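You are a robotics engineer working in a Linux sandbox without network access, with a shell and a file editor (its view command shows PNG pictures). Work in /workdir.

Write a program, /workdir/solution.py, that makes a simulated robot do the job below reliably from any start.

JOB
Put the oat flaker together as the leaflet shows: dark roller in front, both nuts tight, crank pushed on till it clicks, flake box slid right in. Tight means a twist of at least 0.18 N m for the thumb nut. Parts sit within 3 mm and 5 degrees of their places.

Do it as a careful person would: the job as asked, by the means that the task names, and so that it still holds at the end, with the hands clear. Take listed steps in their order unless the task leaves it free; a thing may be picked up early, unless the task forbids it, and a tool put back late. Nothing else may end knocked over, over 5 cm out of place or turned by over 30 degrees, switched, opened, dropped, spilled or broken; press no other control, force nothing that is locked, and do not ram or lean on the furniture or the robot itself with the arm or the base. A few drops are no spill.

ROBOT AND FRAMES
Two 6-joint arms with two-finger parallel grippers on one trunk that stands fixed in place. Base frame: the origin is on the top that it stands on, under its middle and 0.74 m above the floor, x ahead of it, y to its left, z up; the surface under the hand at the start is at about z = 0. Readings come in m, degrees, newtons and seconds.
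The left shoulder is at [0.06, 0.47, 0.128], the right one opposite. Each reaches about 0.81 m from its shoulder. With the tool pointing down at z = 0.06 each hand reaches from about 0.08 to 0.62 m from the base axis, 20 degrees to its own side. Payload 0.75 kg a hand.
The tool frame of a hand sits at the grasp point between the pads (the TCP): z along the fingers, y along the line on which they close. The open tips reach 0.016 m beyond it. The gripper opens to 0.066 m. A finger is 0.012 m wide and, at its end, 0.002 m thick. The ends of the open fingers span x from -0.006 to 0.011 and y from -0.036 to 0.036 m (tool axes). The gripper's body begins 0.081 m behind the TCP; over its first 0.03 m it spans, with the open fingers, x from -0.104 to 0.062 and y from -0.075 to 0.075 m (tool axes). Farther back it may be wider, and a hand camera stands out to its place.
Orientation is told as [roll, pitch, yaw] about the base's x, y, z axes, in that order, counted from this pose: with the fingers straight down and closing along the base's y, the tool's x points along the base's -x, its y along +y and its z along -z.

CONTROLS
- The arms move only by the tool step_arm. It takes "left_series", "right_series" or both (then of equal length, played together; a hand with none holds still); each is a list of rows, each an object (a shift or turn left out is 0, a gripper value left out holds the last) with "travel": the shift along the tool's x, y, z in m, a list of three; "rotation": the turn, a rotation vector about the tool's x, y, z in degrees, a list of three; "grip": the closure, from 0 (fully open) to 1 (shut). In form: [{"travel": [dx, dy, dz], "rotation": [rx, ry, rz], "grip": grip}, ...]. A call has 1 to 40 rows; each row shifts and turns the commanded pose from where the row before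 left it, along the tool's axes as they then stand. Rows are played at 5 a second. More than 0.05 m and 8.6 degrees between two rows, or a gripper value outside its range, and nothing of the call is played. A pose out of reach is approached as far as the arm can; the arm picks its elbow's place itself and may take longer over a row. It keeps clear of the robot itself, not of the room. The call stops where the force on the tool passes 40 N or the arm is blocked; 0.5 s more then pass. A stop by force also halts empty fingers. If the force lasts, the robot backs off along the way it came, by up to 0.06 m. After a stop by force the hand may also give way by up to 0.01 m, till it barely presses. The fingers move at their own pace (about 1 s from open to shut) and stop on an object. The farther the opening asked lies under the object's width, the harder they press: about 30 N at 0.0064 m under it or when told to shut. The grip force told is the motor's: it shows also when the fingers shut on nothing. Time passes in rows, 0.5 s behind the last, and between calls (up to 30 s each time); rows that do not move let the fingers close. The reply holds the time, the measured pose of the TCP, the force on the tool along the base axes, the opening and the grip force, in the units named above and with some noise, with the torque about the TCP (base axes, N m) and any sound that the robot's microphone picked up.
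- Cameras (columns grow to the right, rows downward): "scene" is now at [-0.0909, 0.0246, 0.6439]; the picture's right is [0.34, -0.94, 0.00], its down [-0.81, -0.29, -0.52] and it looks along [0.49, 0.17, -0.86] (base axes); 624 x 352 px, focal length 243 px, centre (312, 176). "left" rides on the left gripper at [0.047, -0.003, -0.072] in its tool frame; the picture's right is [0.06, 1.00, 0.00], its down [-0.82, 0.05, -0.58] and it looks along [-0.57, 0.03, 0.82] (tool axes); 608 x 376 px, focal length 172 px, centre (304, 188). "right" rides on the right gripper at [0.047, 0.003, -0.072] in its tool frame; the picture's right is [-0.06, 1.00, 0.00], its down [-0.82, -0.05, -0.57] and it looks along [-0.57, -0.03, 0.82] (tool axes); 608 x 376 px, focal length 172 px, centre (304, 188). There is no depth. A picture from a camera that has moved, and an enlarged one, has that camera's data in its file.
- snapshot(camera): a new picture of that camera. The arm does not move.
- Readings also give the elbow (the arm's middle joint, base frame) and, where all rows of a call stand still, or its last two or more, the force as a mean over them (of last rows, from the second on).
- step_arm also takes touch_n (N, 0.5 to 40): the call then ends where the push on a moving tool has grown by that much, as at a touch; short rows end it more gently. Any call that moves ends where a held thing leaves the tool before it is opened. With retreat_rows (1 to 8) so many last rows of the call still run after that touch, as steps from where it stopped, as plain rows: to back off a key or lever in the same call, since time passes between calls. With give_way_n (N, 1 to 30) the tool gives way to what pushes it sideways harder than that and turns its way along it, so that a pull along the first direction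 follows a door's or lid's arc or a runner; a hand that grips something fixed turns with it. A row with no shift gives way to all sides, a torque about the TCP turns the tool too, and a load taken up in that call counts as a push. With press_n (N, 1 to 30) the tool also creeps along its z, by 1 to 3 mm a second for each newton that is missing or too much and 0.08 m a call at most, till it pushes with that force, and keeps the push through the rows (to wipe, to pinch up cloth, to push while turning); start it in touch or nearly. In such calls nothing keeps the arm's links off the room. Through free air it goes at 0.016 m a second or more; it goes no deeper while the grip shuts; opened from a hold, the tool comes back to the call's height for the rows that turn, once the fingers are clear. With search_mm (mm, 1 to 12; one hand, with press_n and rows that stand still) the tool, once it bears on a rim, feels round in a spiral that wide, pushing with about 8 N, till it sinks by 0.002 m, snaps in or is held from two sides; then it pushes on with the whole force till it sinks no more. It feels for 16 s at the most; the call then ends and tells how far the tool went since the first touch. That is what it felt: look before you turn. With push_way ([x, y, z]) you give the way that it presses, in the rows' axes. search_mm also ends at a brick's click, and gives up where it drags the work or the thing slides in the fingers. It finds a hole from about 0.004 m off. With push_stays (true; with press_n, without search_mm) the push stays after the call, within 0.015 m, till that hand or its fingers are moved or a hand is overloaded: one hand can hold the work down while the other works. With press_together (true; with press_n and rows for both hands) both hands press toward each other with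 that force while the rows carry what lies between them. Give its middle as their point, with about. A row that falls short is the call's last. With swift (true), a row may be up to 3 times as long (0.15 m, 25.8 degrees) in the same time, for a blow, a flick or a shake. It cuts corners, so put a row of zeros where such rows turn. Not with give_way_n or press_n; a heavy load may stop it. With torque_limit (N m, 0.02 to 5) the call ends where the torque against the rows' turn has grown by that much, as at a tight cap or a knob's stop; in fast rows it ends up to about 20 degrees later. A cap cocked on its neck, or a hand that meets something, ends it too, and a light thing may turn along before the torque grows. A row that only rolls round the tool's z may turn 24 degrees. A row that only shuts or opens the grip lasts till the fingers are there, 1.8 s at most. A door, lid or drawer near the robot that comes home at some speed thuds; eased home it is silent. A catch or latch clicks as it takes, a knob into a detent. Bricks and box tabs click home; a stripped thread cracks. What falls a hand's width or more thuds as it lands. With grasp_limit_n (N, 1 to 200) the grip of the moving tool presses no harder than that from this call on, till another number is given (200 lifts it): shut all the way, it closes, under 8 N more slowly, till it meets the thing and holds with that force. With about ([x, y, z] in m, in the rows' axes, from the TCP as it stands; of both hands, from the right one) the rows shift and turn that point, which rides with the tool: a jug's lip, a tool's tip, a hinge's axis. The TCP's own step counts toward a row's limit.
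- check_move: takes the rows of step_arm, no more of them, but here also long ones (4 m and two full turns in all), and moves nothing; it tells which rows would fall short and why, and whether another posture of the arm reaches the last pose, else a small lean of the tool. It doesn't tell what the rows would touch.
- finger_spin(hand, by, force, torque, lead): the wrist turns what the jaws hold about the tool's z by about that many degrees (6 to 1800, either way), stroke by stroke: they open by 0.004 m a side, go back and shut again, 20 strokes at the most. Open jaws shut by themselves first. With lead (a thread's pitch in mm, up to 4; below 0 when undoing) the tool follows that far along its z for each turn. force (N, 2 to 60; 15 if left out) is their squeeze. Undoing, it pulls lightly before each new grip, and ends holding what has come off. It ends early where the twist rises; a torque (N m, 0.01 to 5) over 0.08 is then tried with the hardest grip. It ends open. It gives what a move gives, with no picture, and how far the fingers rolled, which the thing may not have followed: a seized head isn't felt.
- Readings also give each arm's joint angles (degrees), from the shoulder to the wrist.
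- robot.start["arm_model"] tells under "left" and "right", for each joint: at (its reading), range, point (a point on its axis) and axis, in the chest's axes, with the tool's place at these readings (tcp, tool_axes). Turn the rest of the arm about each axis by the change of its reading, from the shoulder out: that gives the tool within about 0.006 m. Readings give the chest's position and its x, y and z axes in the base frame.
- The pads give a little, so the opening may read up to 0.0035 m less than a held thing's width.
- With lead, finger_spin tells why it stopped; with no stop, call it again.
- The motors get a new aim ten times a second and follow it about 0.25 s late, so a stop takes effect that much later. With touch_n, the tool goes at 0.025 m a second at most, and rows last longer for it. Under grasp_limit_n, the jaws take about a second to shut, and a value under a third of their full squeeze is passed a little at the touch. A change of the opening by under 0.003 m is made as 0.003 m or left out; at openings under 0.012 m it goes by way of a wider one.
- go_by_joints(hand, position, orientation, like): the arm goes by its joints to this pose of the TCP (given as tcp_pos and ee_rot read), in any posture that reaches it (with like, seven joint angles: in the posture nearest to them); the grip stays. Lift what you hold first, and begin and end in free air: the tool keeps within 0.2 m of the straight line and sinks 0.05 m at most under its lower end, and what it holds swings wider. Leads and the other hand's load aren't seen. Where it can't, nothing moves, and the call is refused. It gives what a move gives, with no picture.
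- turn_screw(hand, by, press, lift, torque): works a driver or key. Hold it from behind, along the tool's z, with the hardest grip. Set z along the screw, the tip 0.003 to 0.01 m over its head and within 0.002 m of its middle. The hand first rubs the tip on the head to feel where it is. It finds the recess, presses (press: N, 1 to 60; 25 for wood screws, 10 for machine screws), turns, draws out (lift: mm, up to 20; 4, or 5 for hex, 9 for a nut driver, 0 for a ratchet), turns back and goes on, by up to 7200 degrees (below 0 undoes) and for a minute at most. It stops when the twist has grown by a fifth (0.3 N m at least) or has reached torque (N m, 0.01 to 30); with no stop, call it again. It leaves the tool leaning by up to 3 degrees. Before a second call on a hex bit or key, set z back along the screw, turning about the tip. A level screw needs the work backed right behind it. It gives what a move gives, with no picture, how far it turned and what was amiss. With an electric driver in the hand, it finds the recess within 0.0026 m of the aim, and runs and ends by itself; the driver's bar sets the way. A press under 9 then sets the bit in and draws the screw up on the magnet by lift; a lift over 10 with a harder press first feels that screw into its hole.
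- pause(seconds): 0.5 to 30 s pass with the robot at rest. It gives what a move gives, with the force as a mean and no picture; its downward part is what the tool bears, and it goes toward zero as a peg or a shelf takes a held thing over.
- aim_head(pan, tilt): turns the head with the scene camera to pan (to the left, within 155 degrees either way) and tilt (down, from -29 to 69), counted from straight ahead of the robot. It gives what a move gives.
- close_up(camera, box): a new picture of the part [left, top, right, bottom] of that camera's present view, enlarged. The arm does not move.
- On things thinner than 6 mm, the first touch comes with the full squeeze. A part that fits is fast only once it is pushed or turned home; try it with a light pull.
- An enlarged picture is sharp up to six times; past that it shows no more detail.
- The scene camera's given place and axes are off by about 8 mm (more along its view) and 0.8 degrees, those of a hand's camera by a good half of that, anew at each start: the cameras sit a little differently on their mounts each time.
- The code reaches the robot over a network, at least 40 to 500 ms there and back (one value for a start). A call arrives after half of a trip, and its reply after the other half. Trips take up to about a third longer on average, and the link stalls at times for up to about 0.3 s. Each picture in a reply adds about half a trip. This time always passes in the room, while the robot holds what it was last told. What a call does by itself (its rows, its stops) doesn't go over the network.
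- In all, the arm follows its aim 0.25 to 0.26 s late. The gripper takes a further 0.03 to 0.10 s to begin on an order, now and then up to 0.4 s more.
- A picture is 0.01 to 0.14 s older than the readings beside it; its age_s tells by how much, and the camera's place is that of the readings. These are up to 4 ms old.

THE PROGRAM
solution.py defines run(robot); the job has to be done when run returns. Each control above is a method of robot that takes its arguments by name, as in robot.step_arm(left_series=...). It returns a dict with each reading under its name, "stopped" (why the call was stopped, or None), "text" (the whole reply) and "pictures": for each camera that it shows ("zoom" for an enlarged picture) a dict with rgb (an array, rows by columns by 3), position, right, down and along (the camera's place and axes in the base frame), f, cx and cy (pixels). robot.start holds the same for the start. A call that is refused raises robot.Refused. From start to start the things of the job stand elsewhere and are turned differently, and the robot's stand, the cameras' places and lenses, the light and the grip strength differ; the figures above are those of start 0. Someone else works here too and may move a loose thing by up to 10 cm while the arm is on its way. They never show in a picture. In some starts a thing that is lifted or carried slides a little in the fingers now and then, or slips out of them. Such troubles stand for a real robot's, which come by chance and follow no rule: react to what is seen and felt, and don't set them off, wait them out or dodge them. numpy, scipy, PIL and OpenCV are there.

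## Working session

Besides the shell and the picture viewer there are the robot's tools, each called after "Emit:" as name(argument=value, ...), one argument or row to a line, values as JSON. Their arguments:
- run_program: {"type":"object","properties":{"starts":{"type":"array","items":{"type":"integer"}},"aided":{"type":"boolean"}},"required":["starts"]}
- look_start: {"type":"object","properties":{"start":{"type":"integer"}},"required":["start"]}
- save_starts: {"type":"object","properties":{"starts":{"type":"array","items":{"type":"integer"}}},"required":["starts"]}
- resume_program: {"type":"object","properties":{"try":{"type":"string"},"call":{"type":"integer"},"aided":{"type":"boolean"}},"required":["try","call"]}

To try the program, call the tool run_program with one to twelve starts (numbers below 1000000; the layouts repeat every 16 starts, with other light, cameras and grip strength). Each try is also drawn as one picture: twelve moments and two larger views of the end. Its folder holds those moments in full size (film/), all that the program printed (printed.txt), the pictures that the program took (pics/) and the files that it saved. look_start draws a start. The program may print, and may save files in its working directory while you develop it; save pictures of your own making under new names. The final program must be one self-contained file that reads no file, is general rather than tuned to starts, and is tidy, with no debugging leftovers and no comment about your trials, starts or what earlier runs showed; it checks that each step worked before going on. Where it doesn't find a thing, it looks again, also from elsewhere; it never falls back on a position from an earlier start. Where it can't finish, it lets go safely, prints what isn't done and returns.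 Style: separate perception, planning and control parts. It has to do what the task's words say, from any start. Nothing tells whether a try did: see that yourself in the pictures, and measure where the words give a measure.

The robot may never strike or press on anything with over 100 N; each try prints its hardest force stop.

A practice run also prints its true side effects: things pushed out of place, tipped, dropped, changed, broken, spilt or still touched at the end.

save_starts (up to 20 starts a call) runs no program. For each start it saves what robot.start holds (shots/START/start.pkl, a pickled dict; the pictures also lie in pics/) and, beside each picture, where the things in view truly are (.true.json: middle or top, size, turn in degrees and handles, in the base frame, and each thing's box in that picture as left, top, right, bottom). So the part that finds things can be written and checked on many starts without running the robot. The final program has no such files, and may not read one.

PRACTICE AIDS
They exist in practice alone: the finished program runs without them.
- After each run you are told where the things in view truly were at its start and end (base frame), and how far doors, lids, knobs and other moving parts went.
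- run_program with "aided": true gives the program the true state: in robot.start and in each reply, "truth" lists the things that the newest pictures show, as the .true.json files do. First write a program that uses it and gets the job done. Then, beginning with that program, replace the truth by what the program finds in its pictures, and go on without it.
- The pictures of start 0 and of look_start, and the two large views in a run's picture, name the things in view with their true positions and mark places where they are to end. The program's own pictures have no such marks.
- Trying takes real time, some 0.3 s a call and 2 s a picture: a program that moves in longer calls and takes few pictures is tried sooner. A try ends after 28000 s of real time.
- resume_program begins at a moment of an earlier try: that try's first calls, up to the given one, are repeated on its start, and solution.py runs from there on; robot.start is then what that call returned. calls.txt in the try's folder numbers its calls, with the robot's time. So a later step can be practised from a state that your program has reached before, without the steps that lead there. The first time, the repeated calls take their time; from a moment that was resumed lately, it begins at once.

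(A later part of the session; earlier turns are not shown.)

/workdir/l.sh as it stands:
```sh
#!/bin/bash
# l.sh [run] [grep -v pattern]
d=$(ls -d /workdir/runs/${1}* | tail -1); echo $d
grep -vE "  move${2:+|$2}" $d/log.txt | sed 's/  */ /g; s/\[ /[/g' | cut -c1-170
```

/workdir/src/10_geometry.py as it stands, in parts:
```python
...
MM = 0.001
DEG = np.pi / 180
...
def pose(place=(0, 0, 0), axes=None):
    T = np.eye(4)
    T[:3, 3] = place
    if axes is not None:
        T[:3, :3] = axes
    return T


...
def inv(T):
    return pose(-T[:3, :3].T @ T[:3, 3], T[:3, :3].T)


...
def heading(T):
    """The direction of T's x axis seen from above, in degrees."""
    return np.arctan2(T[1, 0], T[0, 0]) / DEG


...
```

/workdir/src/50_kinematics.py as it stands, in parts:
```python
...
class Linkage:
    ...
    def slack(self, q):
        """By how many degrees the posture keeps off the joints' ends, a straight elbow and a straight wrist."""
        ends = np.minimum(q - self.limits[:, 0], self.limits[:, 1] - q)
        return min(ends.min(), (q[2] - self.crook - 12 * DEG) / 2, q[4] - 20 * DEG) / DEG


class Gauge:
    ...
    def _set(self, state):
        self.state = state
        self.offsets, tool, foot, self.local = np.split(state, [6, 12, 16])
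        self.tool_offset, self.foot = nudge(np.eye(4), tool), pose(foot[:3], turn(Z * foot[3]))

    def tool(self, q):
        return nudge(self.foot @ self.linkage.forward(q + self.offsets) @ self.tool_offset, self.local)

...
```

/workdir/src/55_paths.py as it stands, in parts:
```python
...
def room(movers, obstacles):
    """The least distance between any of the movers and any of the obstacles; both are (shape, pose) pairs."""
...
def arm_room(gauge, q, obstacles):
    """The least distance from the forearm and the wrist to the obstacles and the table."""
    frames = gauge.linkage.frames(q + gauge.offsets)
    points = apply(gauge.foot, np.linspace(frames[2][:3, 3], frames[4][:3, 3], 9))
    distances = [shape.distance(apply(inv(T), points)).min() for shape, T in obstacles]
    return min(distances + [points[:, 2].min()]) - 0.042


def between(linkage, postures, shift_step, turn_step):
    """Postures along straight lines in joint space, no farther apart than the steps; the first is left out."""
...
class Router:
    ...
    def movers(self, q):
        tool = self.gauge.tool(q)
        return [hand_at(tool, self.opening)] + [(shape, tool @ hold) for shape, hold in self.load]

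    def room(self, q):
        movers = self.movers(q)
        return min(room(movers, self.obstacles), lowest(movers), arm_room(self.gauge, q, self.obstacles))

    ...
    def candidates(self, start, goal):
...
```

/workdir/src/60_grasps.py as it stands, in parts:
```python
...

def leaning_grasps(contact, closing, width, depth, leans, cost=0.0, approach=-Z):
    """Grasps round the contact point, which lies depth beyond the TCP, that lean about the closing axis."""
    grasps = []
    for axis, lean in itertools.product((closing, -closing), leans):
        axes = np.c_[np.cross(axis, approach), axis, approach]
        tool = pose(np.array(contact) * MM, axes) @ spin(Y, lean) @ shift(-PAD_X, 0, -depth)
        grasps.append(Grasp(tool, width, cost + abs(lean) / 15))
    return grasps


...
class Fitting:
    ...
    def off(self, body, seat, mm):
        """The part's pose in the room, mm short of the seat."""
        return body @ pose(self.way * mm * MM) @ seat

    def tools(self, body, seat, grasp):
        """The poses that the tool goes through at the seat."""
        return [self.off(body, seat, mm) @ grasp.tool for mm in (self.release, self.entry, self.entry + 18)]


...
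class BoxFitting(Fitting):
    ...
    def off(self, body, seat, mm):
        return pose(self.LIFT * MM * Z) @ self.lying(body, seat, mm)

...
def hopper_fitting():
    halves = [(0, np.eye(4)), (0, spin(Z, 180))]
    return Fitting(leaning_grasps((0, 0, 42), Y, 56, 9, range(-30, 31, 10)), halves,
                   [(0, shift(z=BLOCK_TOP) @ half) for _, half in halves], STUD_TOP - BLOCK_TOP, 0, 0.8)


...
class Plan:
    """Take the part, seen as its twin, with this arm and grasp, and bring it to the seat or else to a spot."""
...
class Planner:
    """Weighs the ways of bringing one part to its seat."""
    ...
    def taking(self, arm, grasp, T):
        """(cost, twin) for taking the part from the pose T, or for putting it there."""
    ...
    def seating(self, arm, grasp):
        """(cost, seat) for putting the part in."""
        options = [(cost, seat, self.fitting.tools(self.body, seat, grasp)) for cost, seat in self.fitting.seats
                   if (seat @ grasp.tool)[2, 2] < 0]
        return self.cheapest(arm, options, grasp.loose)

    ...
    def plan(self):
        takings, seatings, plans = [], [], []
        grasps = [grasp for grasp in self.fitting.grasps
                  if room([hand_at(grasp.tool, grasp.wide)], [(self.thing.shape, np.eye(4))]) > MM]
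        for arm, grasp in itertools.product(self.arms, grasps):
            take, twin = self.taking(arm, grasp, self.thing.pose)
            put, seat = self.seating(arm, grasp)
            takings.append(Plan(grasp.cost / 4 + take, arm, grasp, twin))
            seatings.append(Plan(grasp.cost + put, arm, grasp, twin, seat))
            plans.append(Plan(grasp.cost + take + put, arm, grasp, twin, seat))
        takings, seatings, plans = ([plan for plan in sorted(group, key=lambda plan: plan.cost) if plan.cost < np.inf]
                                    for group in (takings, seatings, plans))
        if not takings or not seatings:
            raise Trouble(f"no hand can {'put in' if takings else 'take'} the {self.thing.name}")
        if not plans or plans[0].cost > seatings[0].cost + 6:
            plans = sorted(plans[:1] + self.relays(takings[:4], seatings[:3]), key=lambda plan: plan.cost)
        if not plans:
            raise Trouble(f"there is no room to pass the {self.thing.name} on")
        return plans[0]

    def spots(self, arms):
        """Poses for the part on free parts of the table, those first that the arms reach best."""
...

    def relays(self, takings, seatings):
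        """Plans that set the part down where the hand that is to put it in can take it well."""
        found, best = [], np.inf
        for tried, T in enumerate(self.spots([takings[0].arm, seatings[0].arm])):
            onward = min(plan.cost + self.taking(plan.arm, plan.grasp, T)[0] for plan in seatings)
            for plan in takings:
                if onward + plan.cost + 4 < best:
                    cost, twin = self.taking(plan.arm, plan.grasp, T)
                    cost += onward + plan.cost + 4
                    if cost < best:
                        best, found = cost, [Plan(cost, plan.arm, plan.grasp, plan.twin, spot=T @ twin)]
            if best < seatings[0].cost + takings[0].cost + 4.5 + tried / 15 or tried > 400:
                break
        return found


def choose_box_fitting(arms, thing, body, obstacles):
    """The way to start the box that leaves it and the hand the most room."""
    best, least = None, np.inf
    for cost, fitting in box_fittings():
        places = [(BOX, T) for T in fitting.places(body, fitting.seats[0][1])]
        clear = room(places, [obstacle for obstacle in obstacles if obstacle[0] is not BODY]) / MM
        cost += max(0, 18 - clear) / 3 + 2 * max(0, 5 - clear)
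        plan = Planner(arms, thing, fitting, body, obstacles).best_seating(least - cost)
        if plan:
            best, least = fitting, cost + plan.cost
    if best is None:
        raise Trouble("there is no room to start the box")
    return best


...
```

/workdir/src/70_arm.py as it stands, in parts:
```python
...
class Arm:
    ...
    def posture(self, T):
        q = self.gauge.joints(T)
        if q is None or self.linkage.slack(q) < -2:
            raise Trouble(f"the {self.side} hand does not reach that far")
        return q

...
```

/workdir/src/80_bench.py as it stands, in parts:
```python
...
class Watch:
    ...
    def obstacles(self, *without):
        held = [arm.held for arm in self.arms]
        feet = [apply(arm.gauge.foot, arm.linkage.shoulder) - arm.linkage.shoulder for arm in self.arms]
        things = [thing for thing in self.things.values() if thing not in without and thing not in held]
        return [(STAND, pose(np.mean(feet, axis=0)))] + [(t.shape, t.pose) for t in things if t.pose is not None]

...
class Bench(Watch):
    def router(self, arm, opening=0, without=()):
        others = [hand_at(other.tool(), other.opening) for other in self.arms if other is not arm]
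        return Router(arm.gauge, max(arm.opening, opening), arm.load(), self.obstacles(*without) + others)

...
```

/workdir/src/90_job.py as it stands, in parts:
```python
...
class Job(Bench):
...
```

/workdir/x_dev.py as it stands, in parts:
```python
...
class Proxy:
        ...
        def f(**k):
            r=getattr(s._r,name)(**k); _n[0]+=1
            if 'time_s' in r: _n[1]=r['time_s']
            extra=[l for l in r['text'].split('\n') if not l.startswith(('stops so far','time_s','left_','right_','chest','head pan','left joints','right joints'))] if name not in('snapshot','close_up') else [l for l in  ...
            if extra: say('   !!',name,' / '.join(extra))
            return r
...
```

```bash
cd /workdir && ./l.sh 041_start16 "hold|spot|sight|stroke|firm|opened| nut \[|hover|at grasp|closed|push [0-9]"
```

```text
/workdir/runs/041_start16
6 8 body (321 104 0 -0°) 0.97
7 8 leaflet (555 373 2 4°) 0.97
8 8 search pale roller [0.82] (193 249 25 29°)
9 8 search dark roller [0.73] (128 213 20 29°)
10 8 search hopper [0.85] (508 5 -0 80°)
12 8 search flake box [0.09 0.12 0.12 0.8 ] (292 531 -1 112°)
13 8 search crank [0.73] (212 -2 10 -37°)
15 8 search roller rest [0.18 0.53] (156 228 -1 29°)
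16 8 search first keeper [0.87] (376 267 -0 75°)
18 8 search second keeper [0.91] (52 252 -0 87°)
19 8 CHECKPOINT s0 call 19
20 8 PLAN dark roller left 12.0 direct
42 74 peck 0 [1.0 0.4 -22.5 | 0.30 -0.30 -0.27] [0.7 -0.2 0.6 0.12 0.07 0.03]
44 78 down [-0.7 -0.7 -0.0 |-0.43 0.09 -0.42] [-2.7 1.1 8.9 -0.06 -1.18 0.19]
47 82 examine dark roller [0.4 -0.3 -1.9 | 1.05 0.09 0.27] 0.97 265 col 0.68 0.84
47 82 CHECKPOINT s1 call 47
48 82 PLAN pale roller left 13.3 direct
65 112 peck 0 [-0.1 0.8 -25.4 | 0.49 0.22 -0.16] [0.5 -0.5 0.3 0.11 0.05 0.02]
67 115 down [0.1 0.1 -4.1 |-0.96 0.29 0.30] [0.6 -1.3 0.7 0.06 0.04 -0.07]
69 118 down [-0.0 1.2 -4.4 |-0.36 0.40 0.14] [0.6 -1.5 1.1 0.12 0.03 0. ]
71 122 down [-0.2 1.1 -4.8 |-0.73 0.16 0.19] [0.9 -1.3 0.6 0.1 0.04 -0.05]
74 130 examine pale roller [-0.1 -0.7 2.5 | 2.49 -0.22 0.86] 0.88 267 col 0.71 0.99
74 130 CHECKPOINT s2 call 74
75 130 PLAN first keeper left 2.6 direct
91 162 peck 0 [0.3 0.4 -22.6 |-0.25 -0.92 0.10] [1.2 -0.5 2. 0.12 0.02 0.01]
93 166 down [0.0 0.5 0.9 |-0.43 0.09 0.06] [0.2 0.4 15.7 0.22 0.16 0.03]
96 169 examine first keeper [0.9 0.3 2.5 |-0.53 -0.71 0.08] 0.99 152 col 0.76 1.00
96 169 CHECKPOINT s3 call 96
97 169 PLAN second keeper left 2.6 direct
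112 197 peck 0 [-1.0 1.0 -21.6 | 0.16 0.04 0.31] [3.8 -5.5 1.3 0.07 0.09 -0.03]
114 200 down [-1.2 -0.2 2.1 |-0.11 0.40 -0.05] [-0.7 -0.7 15.4 0.24 0.21 -0.01]
117 204 examine second keeper [0.1 0.0 2.3 | 0.13 0.03 -0.15] 0.95 168 col 0.80 1.00
117 204 CHECKPOINT s4 call 117
118 204 PLAN hopper right 5.2 (80 -100 0 30°)
139 256 put down [1.4 1.5 -0.8 | 0.12 0.20 -0.08] [1.3 1.6 8.6 -0.47 -0.32 0.31]
142 259 PLAN hopper left 0.7 direct
157 291 oversee [0.5 0.2 0.1 | 0.12 -0.03 0.04] 0.99 626
160 295 oversee [0.2 -0.0 0.1 | 0.09 -0.15 0.03] 1.00 617
163 299 oversee [0.1 -0.1 -0.3 | 0.02 -0.01 -0.02] 1.00 559
163 299 peck 0 [0.7 -0.1 -8.1 |-0.02 -0.30 -0.32] [2.9 -5.6 -1.1 0.12 0.03 -0.01]
166 303 oversee [0.0 0.2 -0.0 | 0.04 -0.00 -0.02] 0.91 541
166 303 down [1.1 0.4 3.1 |-0.35 -0.74 -0.19] [3.1 -4.7 -0.7 0.09 0.09 -0.01]
169 307 examine hopper [0.8 0.3 -0.4 | 0.15 -0.17 -0.01] 0.86 611 col 0.78 0.68
169 307 CHECKPOINT s5 call 169
170 307 PLAN first nut right 6.1 (105 0 0 0°)
191 345 put down [0.5 0.0 -0.7 | 0.16 0.06 -0.05] [-1.1 -1.1 15.4 -0.2 0. 0.06]
195 348 PLAN first nut left 2.1 direct
224 402 peck 0 [-0.5 -0.2 -4.4 |-0.24 0.19 -0.26] [0.9 -1.4 12.4 0.19 0.03 0.02]
226 406 CHECKPOINT s20 call 226
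303 601 CHECKPOINT s6 call 303
304 601 PLAN second nut right 6.1 (105 0 0 0°)
322 634 put down [1.1 0.2 -0.7 | 0.12 -0.08 -0.26] [0.3 -0.6 14.4 -0.22 -0.02 0.01]
326 637 PLAN second nut left 2.1 direct
355 687 peck 0 [0.5 0.4 1.3 |-0.53 -0.73 -0.04] [3.9 -4.5 4.5 0.12 0.07 0.01]
364 699 peck 1 [-0.9 -0.1 -4.2 |-0.21 0.00 0.22] [5.8 -7.3 2.5 0.34 0.08 0. ]
366 703 CHECKPOINT s21 call 366
538 1032 CHECKPOINT s7 call 538
539 1032 PLAN crank right 6.5 direct
560 1076 pressed [-5.3 -12. -1.1 0.1 0.03 -0.07]
561 1077 !! step_arm stopped in row 2 (right hand): the force on the tool changed by as much as was asked; the commanded pose now lies on the row's line, as far along as 
561 1077 touched [0.6 -0.1 5.8 -0.19 0.11 0.03]
562 1077 peck 0 [1.5 20.2 -2.3 |-1.80 2.32 -0.70] [0.6 -0.1 5.8 -0.19 0.11 0.03]
565 1084 CHECKPOINT s45 call 565
570 1097 at hub [2.1 0.7 1.2 | 0.06 -0.35 -0.29]
572 1100 at hub [1.1 -0.1 -0.6 | 0.21 -0.01 -0.22]
576 1109 !! step_arm heard: snap
580 1113 CHECKPOINT s8 call 580
580 1113 box fitting 40 0
581 1113 PLAN flake box left 1.6 direct
601 1168 peck 0 [0.6 1.9 -1.8 |-0.67 0.25 2.36] [-16.2 3.7 3.4 0.27 -0.07 0.57]
605 1175 peck 1 [0.4 2.7 -2.4 |-0.86 0.25 1.75] [-16.7 6.4 3.4 0.25 -0.01 0.73]
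609 1182 peck 2 [20.2 1.8 0.2 |-0.33 -2.10 -0.29] [-2.1 3.5 -0.5 0.11 0.05 0.01]
611 1185 in [-2.0 1.9 -2.0 | 0.03 0.16 -0.17] [-0.9 4. -1. -0.11 0.04 -0.03]
616 1194 regrip 57.3 [0.5 0.5 0.2 |-0.06 -0.21 0.10] [-0.2 -0.4 5.5 -0.17 0.05 -0.02]
621 1202 regrip 57.5 [-1.5 1.8 0.7 |-0.14 0.23 0.40] [0.8 -3.7 0.7 -0.04 0.1 0.05]
625 1207 examine flake box [-5.8 -2.6 0.3 | 0.14 0.40 -1.42] 0.72 330 col 0.79 0.69
625 1207 PUSH left 2.4 58 mm
630 1218 pushed [1.5 -0.7 1.3 | 0.04 -0.02 0.43] [-2.8 3.5 1.6 0.07 -0.04 0.11]
631 1220 pushed home [1.2 -0.6 1.2 | 0.03 -0.11 0.23] [-9.7 0.8 -1.4 -0.05 0.07 -0.03]
633 1222 examine flake box [1.6 -0.6 0.0 | 0.01 0.11 0.14] 0.82 357 col 0.64 0.75
633 1222 CHECKPOINT s9 call 633
```

```bash
cd /workdir && ./l.sh 041_start17 "hold|spot|sight|stroke|firm|opened| nut \[|hover|at grasp|closed|push [0-9]"
```

```text
/workdir/runs/041_start17
6 8 body (373 97 0 -0°) 0.96
7 8 leaflet (613 354 5 -3°) 0.81
9 8 search pale roller [0.27 0.85] (232 263 25 22°)
11 8 search dark roller [0.22 0.74] (163 235 22 22°)
12 8 search hopper [0.87] (445 -172 -0 99°)
13 8 search flake box [0.92] (378 418 -1 -31°)
14 8 search crank [0.79] (121 64 10 13°)
16 8 search roller rest [0.24 0.42] (193 245 -0 22°)
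17 8 search first keeper [0.77] (506 250 0 30°)
22 8 search second keeper [0. 0. 0. 0.14 0.19 0.17 0. 0. 0. 0. 0. 0. ] (639 235 8 -96°)
23 8 CHECKPOINT s0 call 23
24 8 PLAN dark roller left 10.3 direct
45 61 peck 0 [0.7 -0.3 -22.6 |-0.07 0.08 0.56] [-1. 0.1 -1.1 -0.07 -0.05 -0.02]
47 64 down [0.1 -0.3 -1.0 |-0.38 -0.30 0.37] [1.2 -0.1 0.2 0.05 0.07 -0.04]
50 68 examine dark roller [-0.6 0.1 -0.9 | 1.34 0.02 0.68] 0.99 253 col 0.41 0.82
50 68 CHECKPOINT s1 call 50
51 68 PLAN pale roller left 13.1 direct
66 95 peck 0 [1.2 -0.3 -19.6 |-0.45 -0.09 -0.90] [0.7 -0.8 -0.3 0.07 0.05 0.02]
68 98 down [0.2 0.1 -0.4 | 0.31 0.13 0.24] [1.1 -1.6 0.6 0.07 0.04 0.02]
71 102 examine pale roller [0.5 -0.1 -0.2 | 1.27 0.27 -0.29] 0.90 266 col 0.76 0.96
71 102 CHECKPOINT s2 call 71
72 102 PLAN first keeper left 2.6 direct
91 141 peck 0 [1.0 -0.6 -21.9 | 0.01 -0.39 -0.13] [4.8 -7.1 1.7 0.07 0.03 0. ]
93 144 down [1.0 -0.3 2.3 |-0.07 -0.08 -0.14] [4.7 -5.3 3.7 0.13 0.07 0.02]
96 148 examine first keeper [-1.0 -0.4 1.2 |-0.01 1.01 -0.07] 0.99 168 col 0.70 1.00
96 148 CHECKPOINT s3 call 96
103 154 search second keeper [0. 0. 0. 0.14 0.26 0.16 0. 0. 0. 0. 0. 0. ] (632 234 8 -93°)
106 161 search second keeper [0.88] (517 157 1 144°)
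106 161 PLAN second keeper left 7.6 (155 125 0 0°)
120 191 put down [4.0 -0.1 -1.8 |-0.36 -0.25 0.34] [-0.7 -2.6 9.4 0.13 -0.17 -0.02]
123 195 PLAN second keeper left 2.6 direct
138 224 peck 0 [-0.1 0.5 -23.1 |-0.01 -0.01 -0.39] [-0.4 -0.6 0.9 0.07 0.05 -0.01]
140 228 down [1.2 -0.7 0.4 |-0.22 -0.36 -0.18] [1.4 -2.2 13.8 0.21 0.24 0.03]
143 232 examine second keeper [0.4 -0.3 1.3 | 0.48 0.28 -0.24] 0.94 168 col 0.80 1.00
143 232 CHECKPOINT s4 call 143
144 232 PLAN hopper right 4.7 (80 -100 0 30°)
163 272 put down [0.9 1.0 -0.2 | 0.25 -0.03 -0.11] [-1. -1.4 15.1 -0.64 -0.15 -0.05]
166 275 PLAN hopper left 0.7 direct
181 305 oversee [0.6 -0.0 -0.2 | 0.01 -0.06 0.09] 0.92 839
184 308 oversee [0.3 0.3 -0.0 | 0.06 -0.06 -0.04] 0.96 789
187 312 oversee [0.2 -0.0 0.1 | 0.03 -0.04 -0.00] 0.96 781
190 316 oversee [0.1 0.1 0.0 | 0.03 -0.04 -0.03] 0.97 791
193 320 oversee [-0.1 0.0 -0.1 | 0.03 -0.03 0.01] 0.98 731
193 320 peck 0 [0.1 -0.9 -9.0 | 0.32 -0.08 0.03] [7. -5.9 0.3 0.08 0.09 -0.03]
196 324 oversee [0.0 -0.0 -0.0 | 0.02 -0.03 0.00] 0.99 727
196 324 down [-0.0 -0.9 0.7 | 0.05 -0.12 0.07] [5. -5.2 2.5 0.2 0.27 0.01]
199 329 examine hopper [-0.4 -0.1 -0.0 | 0.25 0.36 -0.08] 0.94 535 col 0.78 0.72
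199 329 CHECKPOINT s5 call 199
200 329 PLAN first nut right 6.1 (105 -25 0 0°)
218 361 put down [2.0 2.1 0.6 | 0.26 -0.24 0.14] [-0.3 -1.2 12.6 -0.31 0.09 0.06]
222 364 PLAN first nut left 2.1 direct
251 418 peck 0 [0.3 0.7 -4.2 | 0.02 0.23 -0.04] [-0.5 2.1 13.2 0.16 0.08 0.02]
253 422 CHECKPOINT s20 call 253
311 589 regain [3.0 -4.5 -0.8 |-0.81 -0.66 0.00]
330 627 CHECKPOINT s6 call 330
331 627 PLAN second nut left 9.3 direct
344 646 TROUBLE the left hand does not reach that far
349 654 put down [0.5 -0.7 -1.1 | 0.03 0.07 0.15] [-0.5 -2.2 5.1 0.13 0.05 0.02]
354 658 gone flake box
355 658 search flake box [0.17 0.16 0.17] (329 -542 29 -180°)
355 658 PLAN second nut left 9.3 direct
368 677 TROUBLE the left hand does not reach that far
373 685 put down [0.3 -0.0 -0.8 |-0.20 -0.05 -0.04] [-0.9 -1.5 2.5 0.1 0.05 0.02]
378 689 gone flake box
379 689 search flake box [0.14 0.16 0.15] (638 -541 29 0°)
379 689 PLAN second nut left 9.3 direct
395 712 TROUBLE the left hand does not reach that far
400 720 put down [-0.6 -1.0 0.4 |-0.32 0.23 0.20] [0.6 -1.3 1.8 0.08 0.03 0. ]
405 723 gone flake box
406 723 search flake box [0.13 0.15 0.15] (639 -541 29 -0°)
406 723 PLAN second nut left 9.3 direct
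422 746 TROUBLE the left hand does not reach that far
427 754 put down [0.7 -0.3 -0.7 |-0.12 -0.25 0.00] [-0.8 0. 6.9 0.15 0.09 0.02]
432 758 gone flake box
433 758 search flake box [0.17 0.15 0.17] (329 -542 29 -180°)
433 758 PLAN second nut left 9.3 direct
446 777 TROUBLE the left hand does not reach that far
446 777 Traceback (most recent call last):
 File "solution.py", line 2225, in run
 job.insist(step); dump(job,'s%d'%i)
 ~~~~~~~~~~^^^^^^
 File "solution.py", line 2146, in insist
 return step()
 File "solution.py", line 2167, in <lambda>
 lambda: self.screw_on(self.things["second nut"], NutFitting(STUD_X)),
 ~~~~~~~~~~~~~^^^^^^^^^^^^^^^^^^^^^^^^^^^^^^^^^^^^^^^^^^^^^^^
 File "solution.py", line 1945, in screw_on
 self.enter(thing.plan, fitting, 6)
 ~~~~~~~~~~^^^^^^^^^^^^^^^^^^^^^^^^
 File "solution.py", line 1903, in enter
 self.travel(arm, arm.posture(tool(runway + 2)))
 ~~~~~~~~~~~^^^^^^^^^^^^^^^^^^
 File "solution.py", line 1412, in posture
 raise Trouble(f"the {self.side} hand does not reach that far")
<run_path>.Trouble: the left hand does not reach that far
```

```bash
cd /workdir && sed -i 's/| cut -c1-170/| grep -vE "^ (File|~|\\^|[a-z])" | cut -c1-150/' l.sh && cat > ls.sh <<'EOF'
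#!/bin/bash
# short log
/workdir/l.sh $1 "hold|spot|sight|stroke|firm|opened| nut \[|hover|at grasp|closed|push [0-9]|oversee|CHECKPOINT|put down|pressed|touched|at hub|regrip|the commanded pose now lies${2:+|$2}"
EOF
chmod +x ls.sh; ./ls.sh 041_start18; ./ls.sh 041_start19 " search| down \[";  awk '$1>366 && $1<540' runs/041_start16/log.txt | grep -E "opened| nut \[" | cut -c1-100
```

```text
/workdir/runs/041_start18
6 8 body (313 113 0 0°) 0.96
7 8 leaflet (471 322 4 3°) 1.00
8 8 search pale roller [0.74] (375 265 24 9°)
9 8 search dark roller [0.66] (302 255 20 8°)
10 8 search hopper [0.91] (483 -85 -1 148°)
12 8 search flake box [0.1 0.13 0.13 0.81] (367 584 -0 77°)
13 8 search crank [0.7 0.17] (218 -18 10 -31°)
14 8 search roller rest [0.17] (408 -564 0 0°)
15 8 search first keeper [0.93] (98 118 -0 80°)
17 8 search second keeper [0.84] (456 43 -0 29°)
20 8 PLAN dark roller left 4.3 direct
45 62 peck 0 [0.1 -0.7 -20.8 |-0.37 0.10 -0.34] [0.4 -0.6 -0.9 0.09 0.1 0. ]
47 65 down [-0.7 -0.9 -1.0 | 1.21 0.14 -0.31] [1. -1. -0.7 0.12 0.07 -0.03]
50 68 examine dark roller [-0.4 -0.9 -1.7 | 0.07 0.02 0.30] 0.97 292 col 0.71 0.80
51 68 PLAN pale roller left 11.0 direct
70 98 peck 0 [0.7 0.6 -21.7 | 0.09 0.07 0.06] [-0.1 -1.4 -0.7 0.09 0.04 -0.01]
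72 101 down [0.1 -0.6 -1.4 |-0.71 -0.16 0.07] [0.1 -1.5 -0.3 0.12 0.09 -0.01]
75 104 examine pale roller [0.3 -0.5 -0.2 |-0.40 -0.14 0.47] 0.93 281 col 0.72 0.93
76 104 PLAN first keeper left 2.6 direct
95 136 peck 0 [0.3 -0.2 -22.2 |-0.11 -0.11 -0.00] [0.6 -0.3 1.8 0.1 0.05 0. ]
97 138 down [-0.2 0.4 1.7 |-0.18 0.17 -0.01] [-0.5 1.4 15. 0.04 0.19 -0.01]
100 141 examine first keeper [-1.1 0.5 2.6 |-0.07 1.29 -0.16] 0.96 168 col 0.82 1.00
101 141 PLAN second keeper left 19.9 (405 375 0 0°)
122 177 PLAN second keeper left 2.6 direct
139 209 peck 0 [0.5 -0.7 -22.4 |-0.24 0.09 -0.05] [3.3 -5.1 1.1 0.12 0.07 0.01]
141 212 down [0.2 -0.8 2.0 |-0.51 0.57 -0.04] [-1. -0.4 15.1 0.28 0. 0.03]
144 215 examine second keeper [2.6 -0.6 3.9 | 0.95 0.26 0.52] 0.93 174 col 0.62 1.00
145 215 TROUBLE there is no room to pass the hopper on
146 215 TROUBLE there is no room to pass the hopper on
147 215 TROUBLE there is no room to pass the hopper on
148 215 TROUBLE there is no room to pass the hopper on
149 215 TROUBLE there is no room to pass the hopper on
149 215 Traceback (most recent call last):
<run_path>.Trouble: there is no room to pass the hopper on

/workdir/runs/041_start19
6 7 body (276 -52 0 -1°) 0.96
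7 7 leaflet (438 96 2 -4°) 1.00
21 7 PLAN dark roller left 23.7 (105 59 18 0°)
42 52 PLAN dark roller right 4.8 direct
66 93 peck 0 [-0.3 0.3 -22.7 | 0.12 0.19 -0.21] [0.8 0.4 -0.7 -0.02 0.08 -0.01]
73 101 examine dark roller [-0.2 0.7 -1.6 |-1.62 0.30 0.62] 0.96 288 col 0.71 0.86
74 101 PLAN pale roller left 15.4 direct
94 136 peck 0 [0.9 -0.7 -22.0 |-0.09 -0.11 -0.10] [3.8 -8.7 0.1 0.15 0.04 -0.01]
103 148 examine pale roller [0.4 -1.3 -1.3 |-0.84 -0.05 1.09] 0.99 303 col 0.68 0.99
104 148 PLAN first keeper left 3.3 direct
121 174 peck 0 [-0.7 -0.7 -21.5 |-0.01 -0.05 0.23] [3.3 -8.4 1.8 0.14 0.02 0.01]
126 179 examine first keeper [-0.9 -0.6 0.9 | 0.29 0.42 0.08] 1.00 169 col 0.79 0.99
127 179 PLAN second keeper left 7.9 (105 25 0 120°)
144 209 PLAN second keeper right 3.3 direct
164 249 peck 0 [-0.3 -1.4 -23.1 |-0.53 -0.45 0.19] [0.1 0.4 1.3 -0.07 0.07 0. ]
169 255 examine second keeper [-0.5 0.8 1.5 |-0.25 0.80 -0.09] 1.00 168 col 0.82 1.00
170 255 PLAN hopper right 0.0 direct
172 260 TROUBLE the hopper is no longer where it was
176 263 PLAN hopper right 0.0 direct
204 300 peck 0 [-1.4 0.4 -0.2 | 0.91 -0.14 0.10] [1.6 4.3 4.5 -0.19 0.13 0. ]
216 312 peck 1 [0.6 1.1 -7.9 | 0.28 0.16 -0.01] [2.1 3.1 0.3 -0.14 0.08 0.03]
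222 318 examine hopper [0.6 0.5 -0.2 | 0.29 -0.37 -0.04] 0.93 614 col 0.74 0.87
223 318 PLAN first nut right 2.1 direct
254 364 peck 0 [0.6 -0.5 -4.5 | 0.14 0.05 -0.10] [0.1 3. 11.3 -0.08 -0.05 0.01]
373 626 PLAN second nut right 2.1 direct
401 664 peck 0 [-0.2 -0.5 -0.1 | 0.97 -0.54 -0.10] [4.6 5.9 5.7 -0.1 0.04 -0.01]
413 677 peck 1 [-0.5 -0.5 -3.7 |-0.07 0.23 0.18] [2.8 3.9 0.1 -0.08 0.01 0.01]
555 963 PLAN crank right 3.8 direct
577 1001 peck 0 [0.8 19.5 -1.7 |-1.45 0.44 -0.46] [1.2 -1.1 7.3 -0.22 0.09 0.02]
588 1024 !! step_arm heard: snap
592 1027 box fitting 22 1
593 1027 PLAN flake box left 5.6 direct
605 1078 TROUBLE there is no free way for the arm
612 1092 box fitting 22 1
613 1092 PLAN flake box left 5.6 direct
626 1139 TROUBLE there is no free way for the arm
633 1153 box fitting 22 1
634 1153 PLAN flake box left 5.6 direct
645 1198 TROUBLE there is no free way for the arm
652 1212 box fitting 22 1
653 1212 PLAN flake box left 5.6 direct
664 1257 TROUBLE there is no free way for the arm
671 1270 box fitting 22 1
672 1270 PLAN flake box left 5.6 direct
683 1316 TROUBLE there is no free way for the arm
683 1316 Traceback (most recent call last):
<run_path>.Trouble: there is no free way for the arm

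369 704   nut [ -0.8  -0.1  -0.2 | 0.30 -0.63  0.14] 0.82 137 h 5.77
384 748   nut [ -0.8  -0.1  -1.6 | 0.05 -0.53 -0.01] 0.88 137 h 4.19
399 791   nut [ -0.7  -0.2  -1.8 | 0.01 -0.53  0.02] 0.84 137 h 2.35
414 834   nut [ -0.8  -0.3  -1.5 |-0.16 -0.47 -0.01] 0.95 137 h 0.87
431 866    opened -0.01
446 890    opened -0.01
461 913    opened 0.01
476 937    opened 0.00
491 960    opened 0.04
506 984    opened 0.01
521 1007    opened 0.02
535 1029    opened 0.02
537 1029   nut [ -0.7  -0.1  -1.3 | 0.17 -0.66  0.00] 0.91 137 h -0.44
```

```bash
cd /workdir && awk '$1>590 && $1<612' runs/041_start16/log.txt | grep -E "hover|peck|move|hold" | sed 's/  */ /g' | cut -c1-140; grep -h hover runs/041_start*/log.txt | sed 's/[]\[|]/ /g; s/[][]/ /g' | awk '{print $4,$5,$6}' | python -c "
import sys,numpy as np
a=np.loadtxt(sys.stdin); print(len(a),a.mean(0),a.std(0))"
cat > st.py <<'EOF'
# load a saved state offline
from dev import *
import time
def say(*a,**k): print(*a)
def where(T): return '(%.0f %.0f %.0f %.0f°)'%(*(T[:3,3]/MM),heading(T))
def lean(T): return round(np.degrees(np.arccos(min(1,-T[2,2]))))
class R:
    Refused=KeyError
    def __init__(s,st): s.start=st
def load(run,k):
    st=pickle.load(open(glob.glob('runs/%s*/s%s.state'%(run,k))[0],'rb')); job=Job(R(st['start'])); job.__dict__.update(st['job'])
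    for n,d in st['things'].items(): job.things[n].__dict__.update(d)
    for a,(d,x,P,h) in zip(job.arms,st['arms']): a.__dict__.update(d); a.gauge._set(x); a.gauge.covariance=P; a.held=h and job.things[h]
    return job
EOF
cat > q2.py <<'EOF'
from st import *
j=load('041_start18',4); t=j.things['hopper']; f=hopper_fitting()
P=Planner(j.arms,t,f,j.body.pose,j.obstacles(t))
for a in j.arms:
    for g in f.grasps: print(a.side,lean(g.tool),'%.1f %.1f'%(P.taking(a,g,t.pose)[0],P.seating(a,g)[0]),end=' | ')
print()
sp=list(P.spots(j.arms)); print(len(sp),[where(T) for T in sp[:400:20]])
for i,T in enumerate(sp):
    c=[min(P.taking(a,g,T)[0] for g in f.grasps) for a in j.arms]
    if max(c)<99: print(i,where(T),np.round(c,1))
    if i>500: break
EOF
time python q2.py | cut -c1-900 | head -40
```

```text
591 1143 hold flake box [ 0.0 0.2 -0.3 | 0.06 -0.43 -0.10] 0.87 [ 0.0 0.2 -0.3 | 0.16 -0.45 -0.05] 0.87 440 w 57.3
592 1154 move left dq [ 72.84 10.91 -11.54 -9.52 -13.11 -32.9 ] err [ 0.43 1.25 0.15 -1.03 0.34 0.79] F [-0.7 -1. 1.4]
593 1154 hold flake box [ -2.6 0.2 5.3 | 0.38 0.96 0.10] 0.75 [ -2.9 0.2 5.4 | 0.50 1.06 0.16] 0.77 449 w 57.3
594 1158 move left dq [-2.87 -2. -1.3 2.5 -0.12 -4.41] err [-0.36 -0.19 0.24 0.12 -0.22 -0.54] F [-0.6 -1.2 0.8]
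595 1158 hold flake box [ -0.4 0.0 0.1 |-0.00 0.11 -0.00] 0.75 [ -0.7 0.0 0.1 |-0.03 0.21 -0.03] 0.74 450 w 57.3
595 1158 hover [ 0.6 1.4 -0.7 |-0.14 -0.03 -0.21]
596 1161 move left dq [ 0.08 0.33 -0.65 0.17 0.51 0.01] err [ 0.06 -0.09 0.3 -0.3 -0.15 0.37] F [-0.5 0.7 0.2]
597 1161 hold flake box [ -0.4 0.0 0.1 | 0.02 0.10 0.02] 0.76 [ -0.7 0.0 0.0 | 0.12 0.21 0.06] 0.74 450 w 57.3
597 1161 hover [ -0.2 1.2 -0.4 |-0.23 -0.20 0.01]
598 1165 move left dq [-0.15 0.25 -0.57 0.35 0.4 -0.52] err [ 0.02 -0.12 0.19 -0.13 -0.28 0.26] F [-0.1 -0.8 1. ]
599 1165 hold flake box [ -0.4 0.0 0.1 | 0.02 0.11 0.01] 0.74 [ -0.7 0.0 0.0 | 0.05 0.22 0.01] 0.72 450 w 57.3
599 1165 hover [ -0.6 0.1 -0.2 |-0.41 -0.07 0.01]
600 1168 move left dq [-4.01 0.46 -0.75 -0.07 -0.94 -3.93] err [ 1.95 -0.14 0.07 1.85 0.27 1.77] F [-16.2 3.7 3.4]
601 1168 hold flake box [ -1.2 0.2 -0.4 | 0.79 1.48 -1.44] 0.74 [ -1.5 0.2 -0.5 | 0.92 1.60 -1.43] 0.74 450 w 57.3
601 1168 peck 0 [ 0.6 1.9 -1.8 |-0.67 0.25 2.36] [-16.2 3.7 3.4 0.27 -0.07 0.57]
602 1172 move left dq [ 1. -0.47 0.41 -0.22 0.21 -1.42] err [ 0.16 0.25 -0.43 -0.15 0.48 0.22] F [-0.3 1. 0.8]
603 1172 hold flake box [ -1.2 0.3 -0.4 | 0.94 1.40 -1.44] 0.77 [ -1.6 0.4 -0.5 | 1.18 1.56 -1.41] 0.77 450 w 57.3
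603 1172 hover [ -0.6 -0.6 0.6 | 0.11 -0.18 0.07]
604 1175 move left dq [-4.11 0.11 -0.13 -0.02 -1.66 -3.84] err [ 1.98 -0.35 0.45 1.95 0.22 2.16] F [-16.7 6.4 3.4]
605 1175 hold flake box [ -1.0 0.8 0.6 | 1.05 1.26 -1.39] 0.64 [ -1.8 0.4 -0.6 | 1.20 2.88 -2.09] 0.72 450 w 57.5
605 1175 peck 1 [ 0.4 2.7 -2.4 |-0.86 0.25 1.75] [-16.7 6.4 3.4 0.25 -0.01 0.73]
606 1179 move left dq [ 1. 0.07 -0.36 -0.1 0.84 -1.05] err [-0.08 0.04 -0.22 0.25 0.14 -0.34] F [-0.6 0.7 0.4]
607 1179 hold flake box [ -0.1 0.1 -0.1 | 0.11 -0.04 -0.01] 0.73 [ -0.1 0.1 -0.1 | 0.39 -0.04 0.08] 0.72 448 w 57.5
607 1179 hover [ -0.9 -0.1 0.0 |-0.10 0.20 -0.04]
608 1182 move left dq [-3.92 0.47 -0.54 -0.28 -1.16 -3.56] err [ 0.08 -0.13 0.55 0.08 -0.23 -0.36] F [-2.1 3.5 -0.5]
609 1182 hold flake box [ -0.6 0.0 0.0 |-0.16 2.15 -0.21] 0.70 [ -0.7 0.0 0.0 |-0.21 2.22 -0.24] 0.71 443 w 57.5
609 1182 peck 2 [ 20.2 1.8 0.2 |-0.33 -2.10 -0.29] [-2.1 3.5 -0.5 0.11 0.05 0.01]
610 1185 move left dq [-4.26 0.84 -2.36 2.9 0.29 -5.86] err [ 0.1 0.08 0.38 0.14 -0.12 -0.02] F [-0.9 4. -1. ]
611 1185 hold flake box [ 0.1 0.0 -0.1 |-0.07 0.04 0.04] 0.71 [ 0.0 0.0 -0.1 |-0.10 0.15 -0.02] 0.71 435 w 57.5
68 [ 0.24117647 -0.07647059 -0.96323529] [0.98477159 0.94248071 2.07335366]
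left 30 inf 0.0 | left 20 inf 0.0 | left 10 inf 0.0 | left 0 inf 0.0 | left 10 inf 0.0 | left 20 inf 0.0 | left 30 inf 0.0 | left 30 inf 0.0 | left 20 inf 0.0 | left 10 inf 0.0 | left 0 inf 0.0 | left 10 inf 0.0 | left 20 inf 0.0 | left 30 inf 0.0 | right 30 0.0 inf | right 20 0.0 inf | right 10 0.0 inf | right 0 1.4 inf | right 10 0.0 inf | right 20 0.0 inf | right 30 0.0 inf | right 30 0.0 inf | right 20 0.0 inf | right 10 0.0 inf | right 0 1.4 inf | right 10 0.0 inf | right 20 0.0 inf | right 30 0.0 inf | 
779 ['(405 -25 0 0°)', '(455 -50 0 30°)', '(455 -75 0 90°)', '(480 -75 0 90°)', '(505 -75 0 90°)', '(80 250 0 150°)', '(480 -125 0 150°)', '(80 275 0 0°)', '(455 -175 0 60°)', '(230 -275 0 60°)', '(130 -300 0 150°)', '(530 -150 0 120°)', '(380 -250 0 0°)', '(330 -275 0 150°)', '(405 -250 0 60°)', '(180 325 0 30°)', '(205 325 0 60°)', '(230 325 0 30°)', '(255 -325 0 0°)', '(355 -300 0 0°)']
0 (405 -25 0 0°) [0.4 0. ]
1 (430 -25 0 0°) [0.5 0. ]
2 (80 150 0 60°) [0. 0.]
3 (105 150 0 90°) [0. 0.]
5 (480 0 0 90°) [5.6 0. ]
11 (80 175 0 90°) [0. 0.]
12 (105 175 0 90°) [0. 0.]
21 (430 -75 0 150°) [2.8 0. ]
35 (480 -50 0 120°) [2.2 0.9]
37 (80 200 0 90°) [0. 0.]
38 (105 200 0 60°) [0.  1.2]
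39 (105 200 0 90°) [0. 0.]
real	0m26.498s
user	0m25.792s
sys	0m0.199s
```

```bash
cd /workdir && python - <<'EOF'
p='src/60_grasps.py'; s=open(p).read()
a=s.index('    def relays(self'); b=s.index('def choose_box_fitting')
s=s[:a]+'''    def relays(self, takings, seatings):
        """Plans that set the part down where the hand that is to put it in can take it well."""
        found, best = [], np.inf
        for tried, T in enumerate(self.spots([takings[0].arm, seatings[0].arm])):
            onward = np.inf
            for plan in seatings:
                if plan.cost < min(onward, best - takings[0].cost - RELAY_COST):
                    onward = min(onward, plan.cost + self.taking(plan.arm, plan.grasp, T)[0])
            for plan in takings:
                if onward + plan.cost + RELAY_COST < best:
                    cost, twin = self.taking(plan.arm, plan.grasp, T)
                    cost += onward + plan.cost + RELAY_COST
                    if cost < best:
                        best, found = cost, [Plan(cost, plan.arm, plan.grasp, plan.twin, spot=T @ twin)]
            if best < seatings[0].cost + takings[0].cost + RELAY_COST + 0.5 + tried / 15 or tried > 400:
                break
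        return found


'''+s[b:]
s=s.replace("self.relays(takings[:4], seatings[:3])","self.relays(takings[:16], seatings[:10])")
s=s.replace("seatings[0].cost + 6:","seatings[0].cost + RELAY_COST + 2:")
s=s.replace('''def leaning_grasps(''','''RELAY_COST = 4


def leaning_grasps(''',1)
s=s.replace("for mm in (self.release, self.entry, self.entry + 18)]","for mm in (self.release, self.entry, self.entry + self.runway + 2)]")
open(p,'w').write(s)
p='src/50_kinematics.py'; s=open(p).read()
s=s.replace("return min(ends.min(), (q[2] - self.crook - 12 * DEG) / 2, q[4] - 20 * DEG) / DEG","return min(ends.min(), (q[2] - self.crook - 20 * DEG) / 3, q[4] - 20 * DEG) / DEG")
open(p,'w').write(s)
EOF
grep -n "slack" src/*.py | cut -c1-170
cat > q2.py <<'EOF'
from st import *
j=load('041_start18',4); t=j.things['hopper']; t0=time.time()
p=Planner(j.arms,t,hopper_fitting(),j.body.pose,j.obstacles(t)).plan(); print(p.arm.side,p.cost,where(p.spot),time.time()-t0)
j=load('041_start19',8); t=j.things['flake box']; B=j.body.pose
f=choose_box_fitting(j.arms,t,B,j.obstacles(t)); p=Planner(j.arms,t,f,B,j.obstacles(t)).plan(); a=p.arm
j.arms[1].q=j.arms[1].parking
a.q=a.posture(pose(.045*Z)@t.pose@p.grasp.tool); a.held=t; a.hold=inv(p.grasp.tool); a.opening=57
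goal=a.posture(f.off(B,p.seat,f.entry+16)@p.grasp.tool); r=j.router(a)
print(np.degrees(a.q),np.degrees(goal),r.room(a.q),r.room(goal))
for k,ps in enumerate(r.candidates(a.q,goal)):
    if k in(4,5):
        for q in between(a.linkage,ps,.03,12*DEG):
            m=r.movers(q); print(where(a.gauge.tool(q)),[round(room(m[:1],[o])/MM) for o in r.obstacles[:2]],[round(room(m[1:],[o])/MM) for o in r.obstacles[:2]],round(arm_room(a.gauge,q,r.obstacles)/MM),round(r.room(q)/MM)) if r.room(q)<.02 else 0
        print()
EOF
python q2.py
```

```text
src/30_vision.py:183:def match_outline(view, shape, poses, screens, slack):
src/30_vision.py:184:    """Slide the shape's coloured outline, in each of the poses, up to slack pixels over the view.
src/30_vision.py:197:    votes = {stuff: np.pad((mask & clear).astype(np.float32), slack) for stuff, mask in votes.items()}
src/30_vision.py:198:    unseen = np.pad((~clear).astype(np.float32), slack, constant_values=1)
src/30_vision.py:215:            results.append((score, T, np.array(where) - slack))
src/30_vision.py:283:    rows, columns, slack = slice(v - 27, v + 48), slice(u - 115, u + 115), 30
src/30_vision.py:289:        window = dark[rows.start - slack:rows.stop + slack, columns.start - slack:columns.stop + slack]
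src/30_vision.py:291:        across = nominal[:3, :2] @ (np.array(where) - slack) * picture.pixel_size(FINGER_TIP * MM * Z)
src/50_kinematics.py:65:    def slack(self, q):
src/55_paths.py:81:        if lifted is not None and self.gauge.linkage.slack(lifted) > 3:
src/55_paths.py:93:            if self.gauge.linkage.slack(via) > 2:
src/60_grasps.py:215:        slack = min(arm.linkage.slack(q) for q in postures)
src/60_grasps.py:216:        return np.inf if slack < 0.5 else max(0, 7 - slack) / 2
src/70_arm.py:55:        if q is None or self.linkage.slack(q) < -2:
src/70_arm.py:141:            if q is not None and self.linkage.slack(q) > -1:
src/80_bench.py:237:            if q is not None and arm.linkage.slack(q) > 3 and router.room(q) > 0.035:
right 4.886411643090224 (105 150 0 -90°) 1.2311313152313232
[ 65.9353 -24.0574 141.8332  -0.7931  61.4528 -78.4949] [ 88.5915  43.2919  52.7466  -0.8133  83.5103 -73.4486] 0.04412322187148702 0.011093832110119467
(110 -10 293 18°) [13, 50] [28, 50] 112 13
(96 -34 287 17°) [6, 50] [29, 50] 94 6
(81 -58 280 15°) [-1, 50] [29, 50] 77 -1
(81 -64 254 15°) [6, 50] [34, 37] 72 6
(81 -70 228 16°) [12, 50] [37, 26] 68 12
(81 -74 202 16°) [22, 50] [38, 12] 63 11
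(81 -77 176 16°) [24, 50] [41, 10] 59 10
(81 -78 149 16°) [21, 50] [37, 11] 56 11
(81 -79 123 16°) [21, 37] [35, 11] 51 11
(81 -78 96 16°) [18, 33] [29, 10] 47 10
(81 -76 70 16°) [14, 33] [15, 11] 42 11

(96 -17 333 16°) [12, 50] [26, 50] 109 12
(81 -42 328 15°) [-4, 50] [26, 50] 91 -4
(81 -52 300 15°) [-3, 50] [26, 50] 81 -3
(81 -60 272 15°) [1, 50] [28, 48] 76 1
(81 -67 244 16°) [9, 50] [34, 32] 71 9
(81 -72 215 16°) [19, 50] [38, 20] 66 16
(81 -76 186 16°) [25, 50] [42, 11] 60 11
(81 -78 157 16°) [24, 50] [43, 11] 57 11
(81 -79 128 16°) [23, 40] [35, 10] 52 10
(81 -78 99 16°) [18, 33] [31, 10] 47 10
(81 -76 70 16°) [14, 33] [15, 11] 42 11
```

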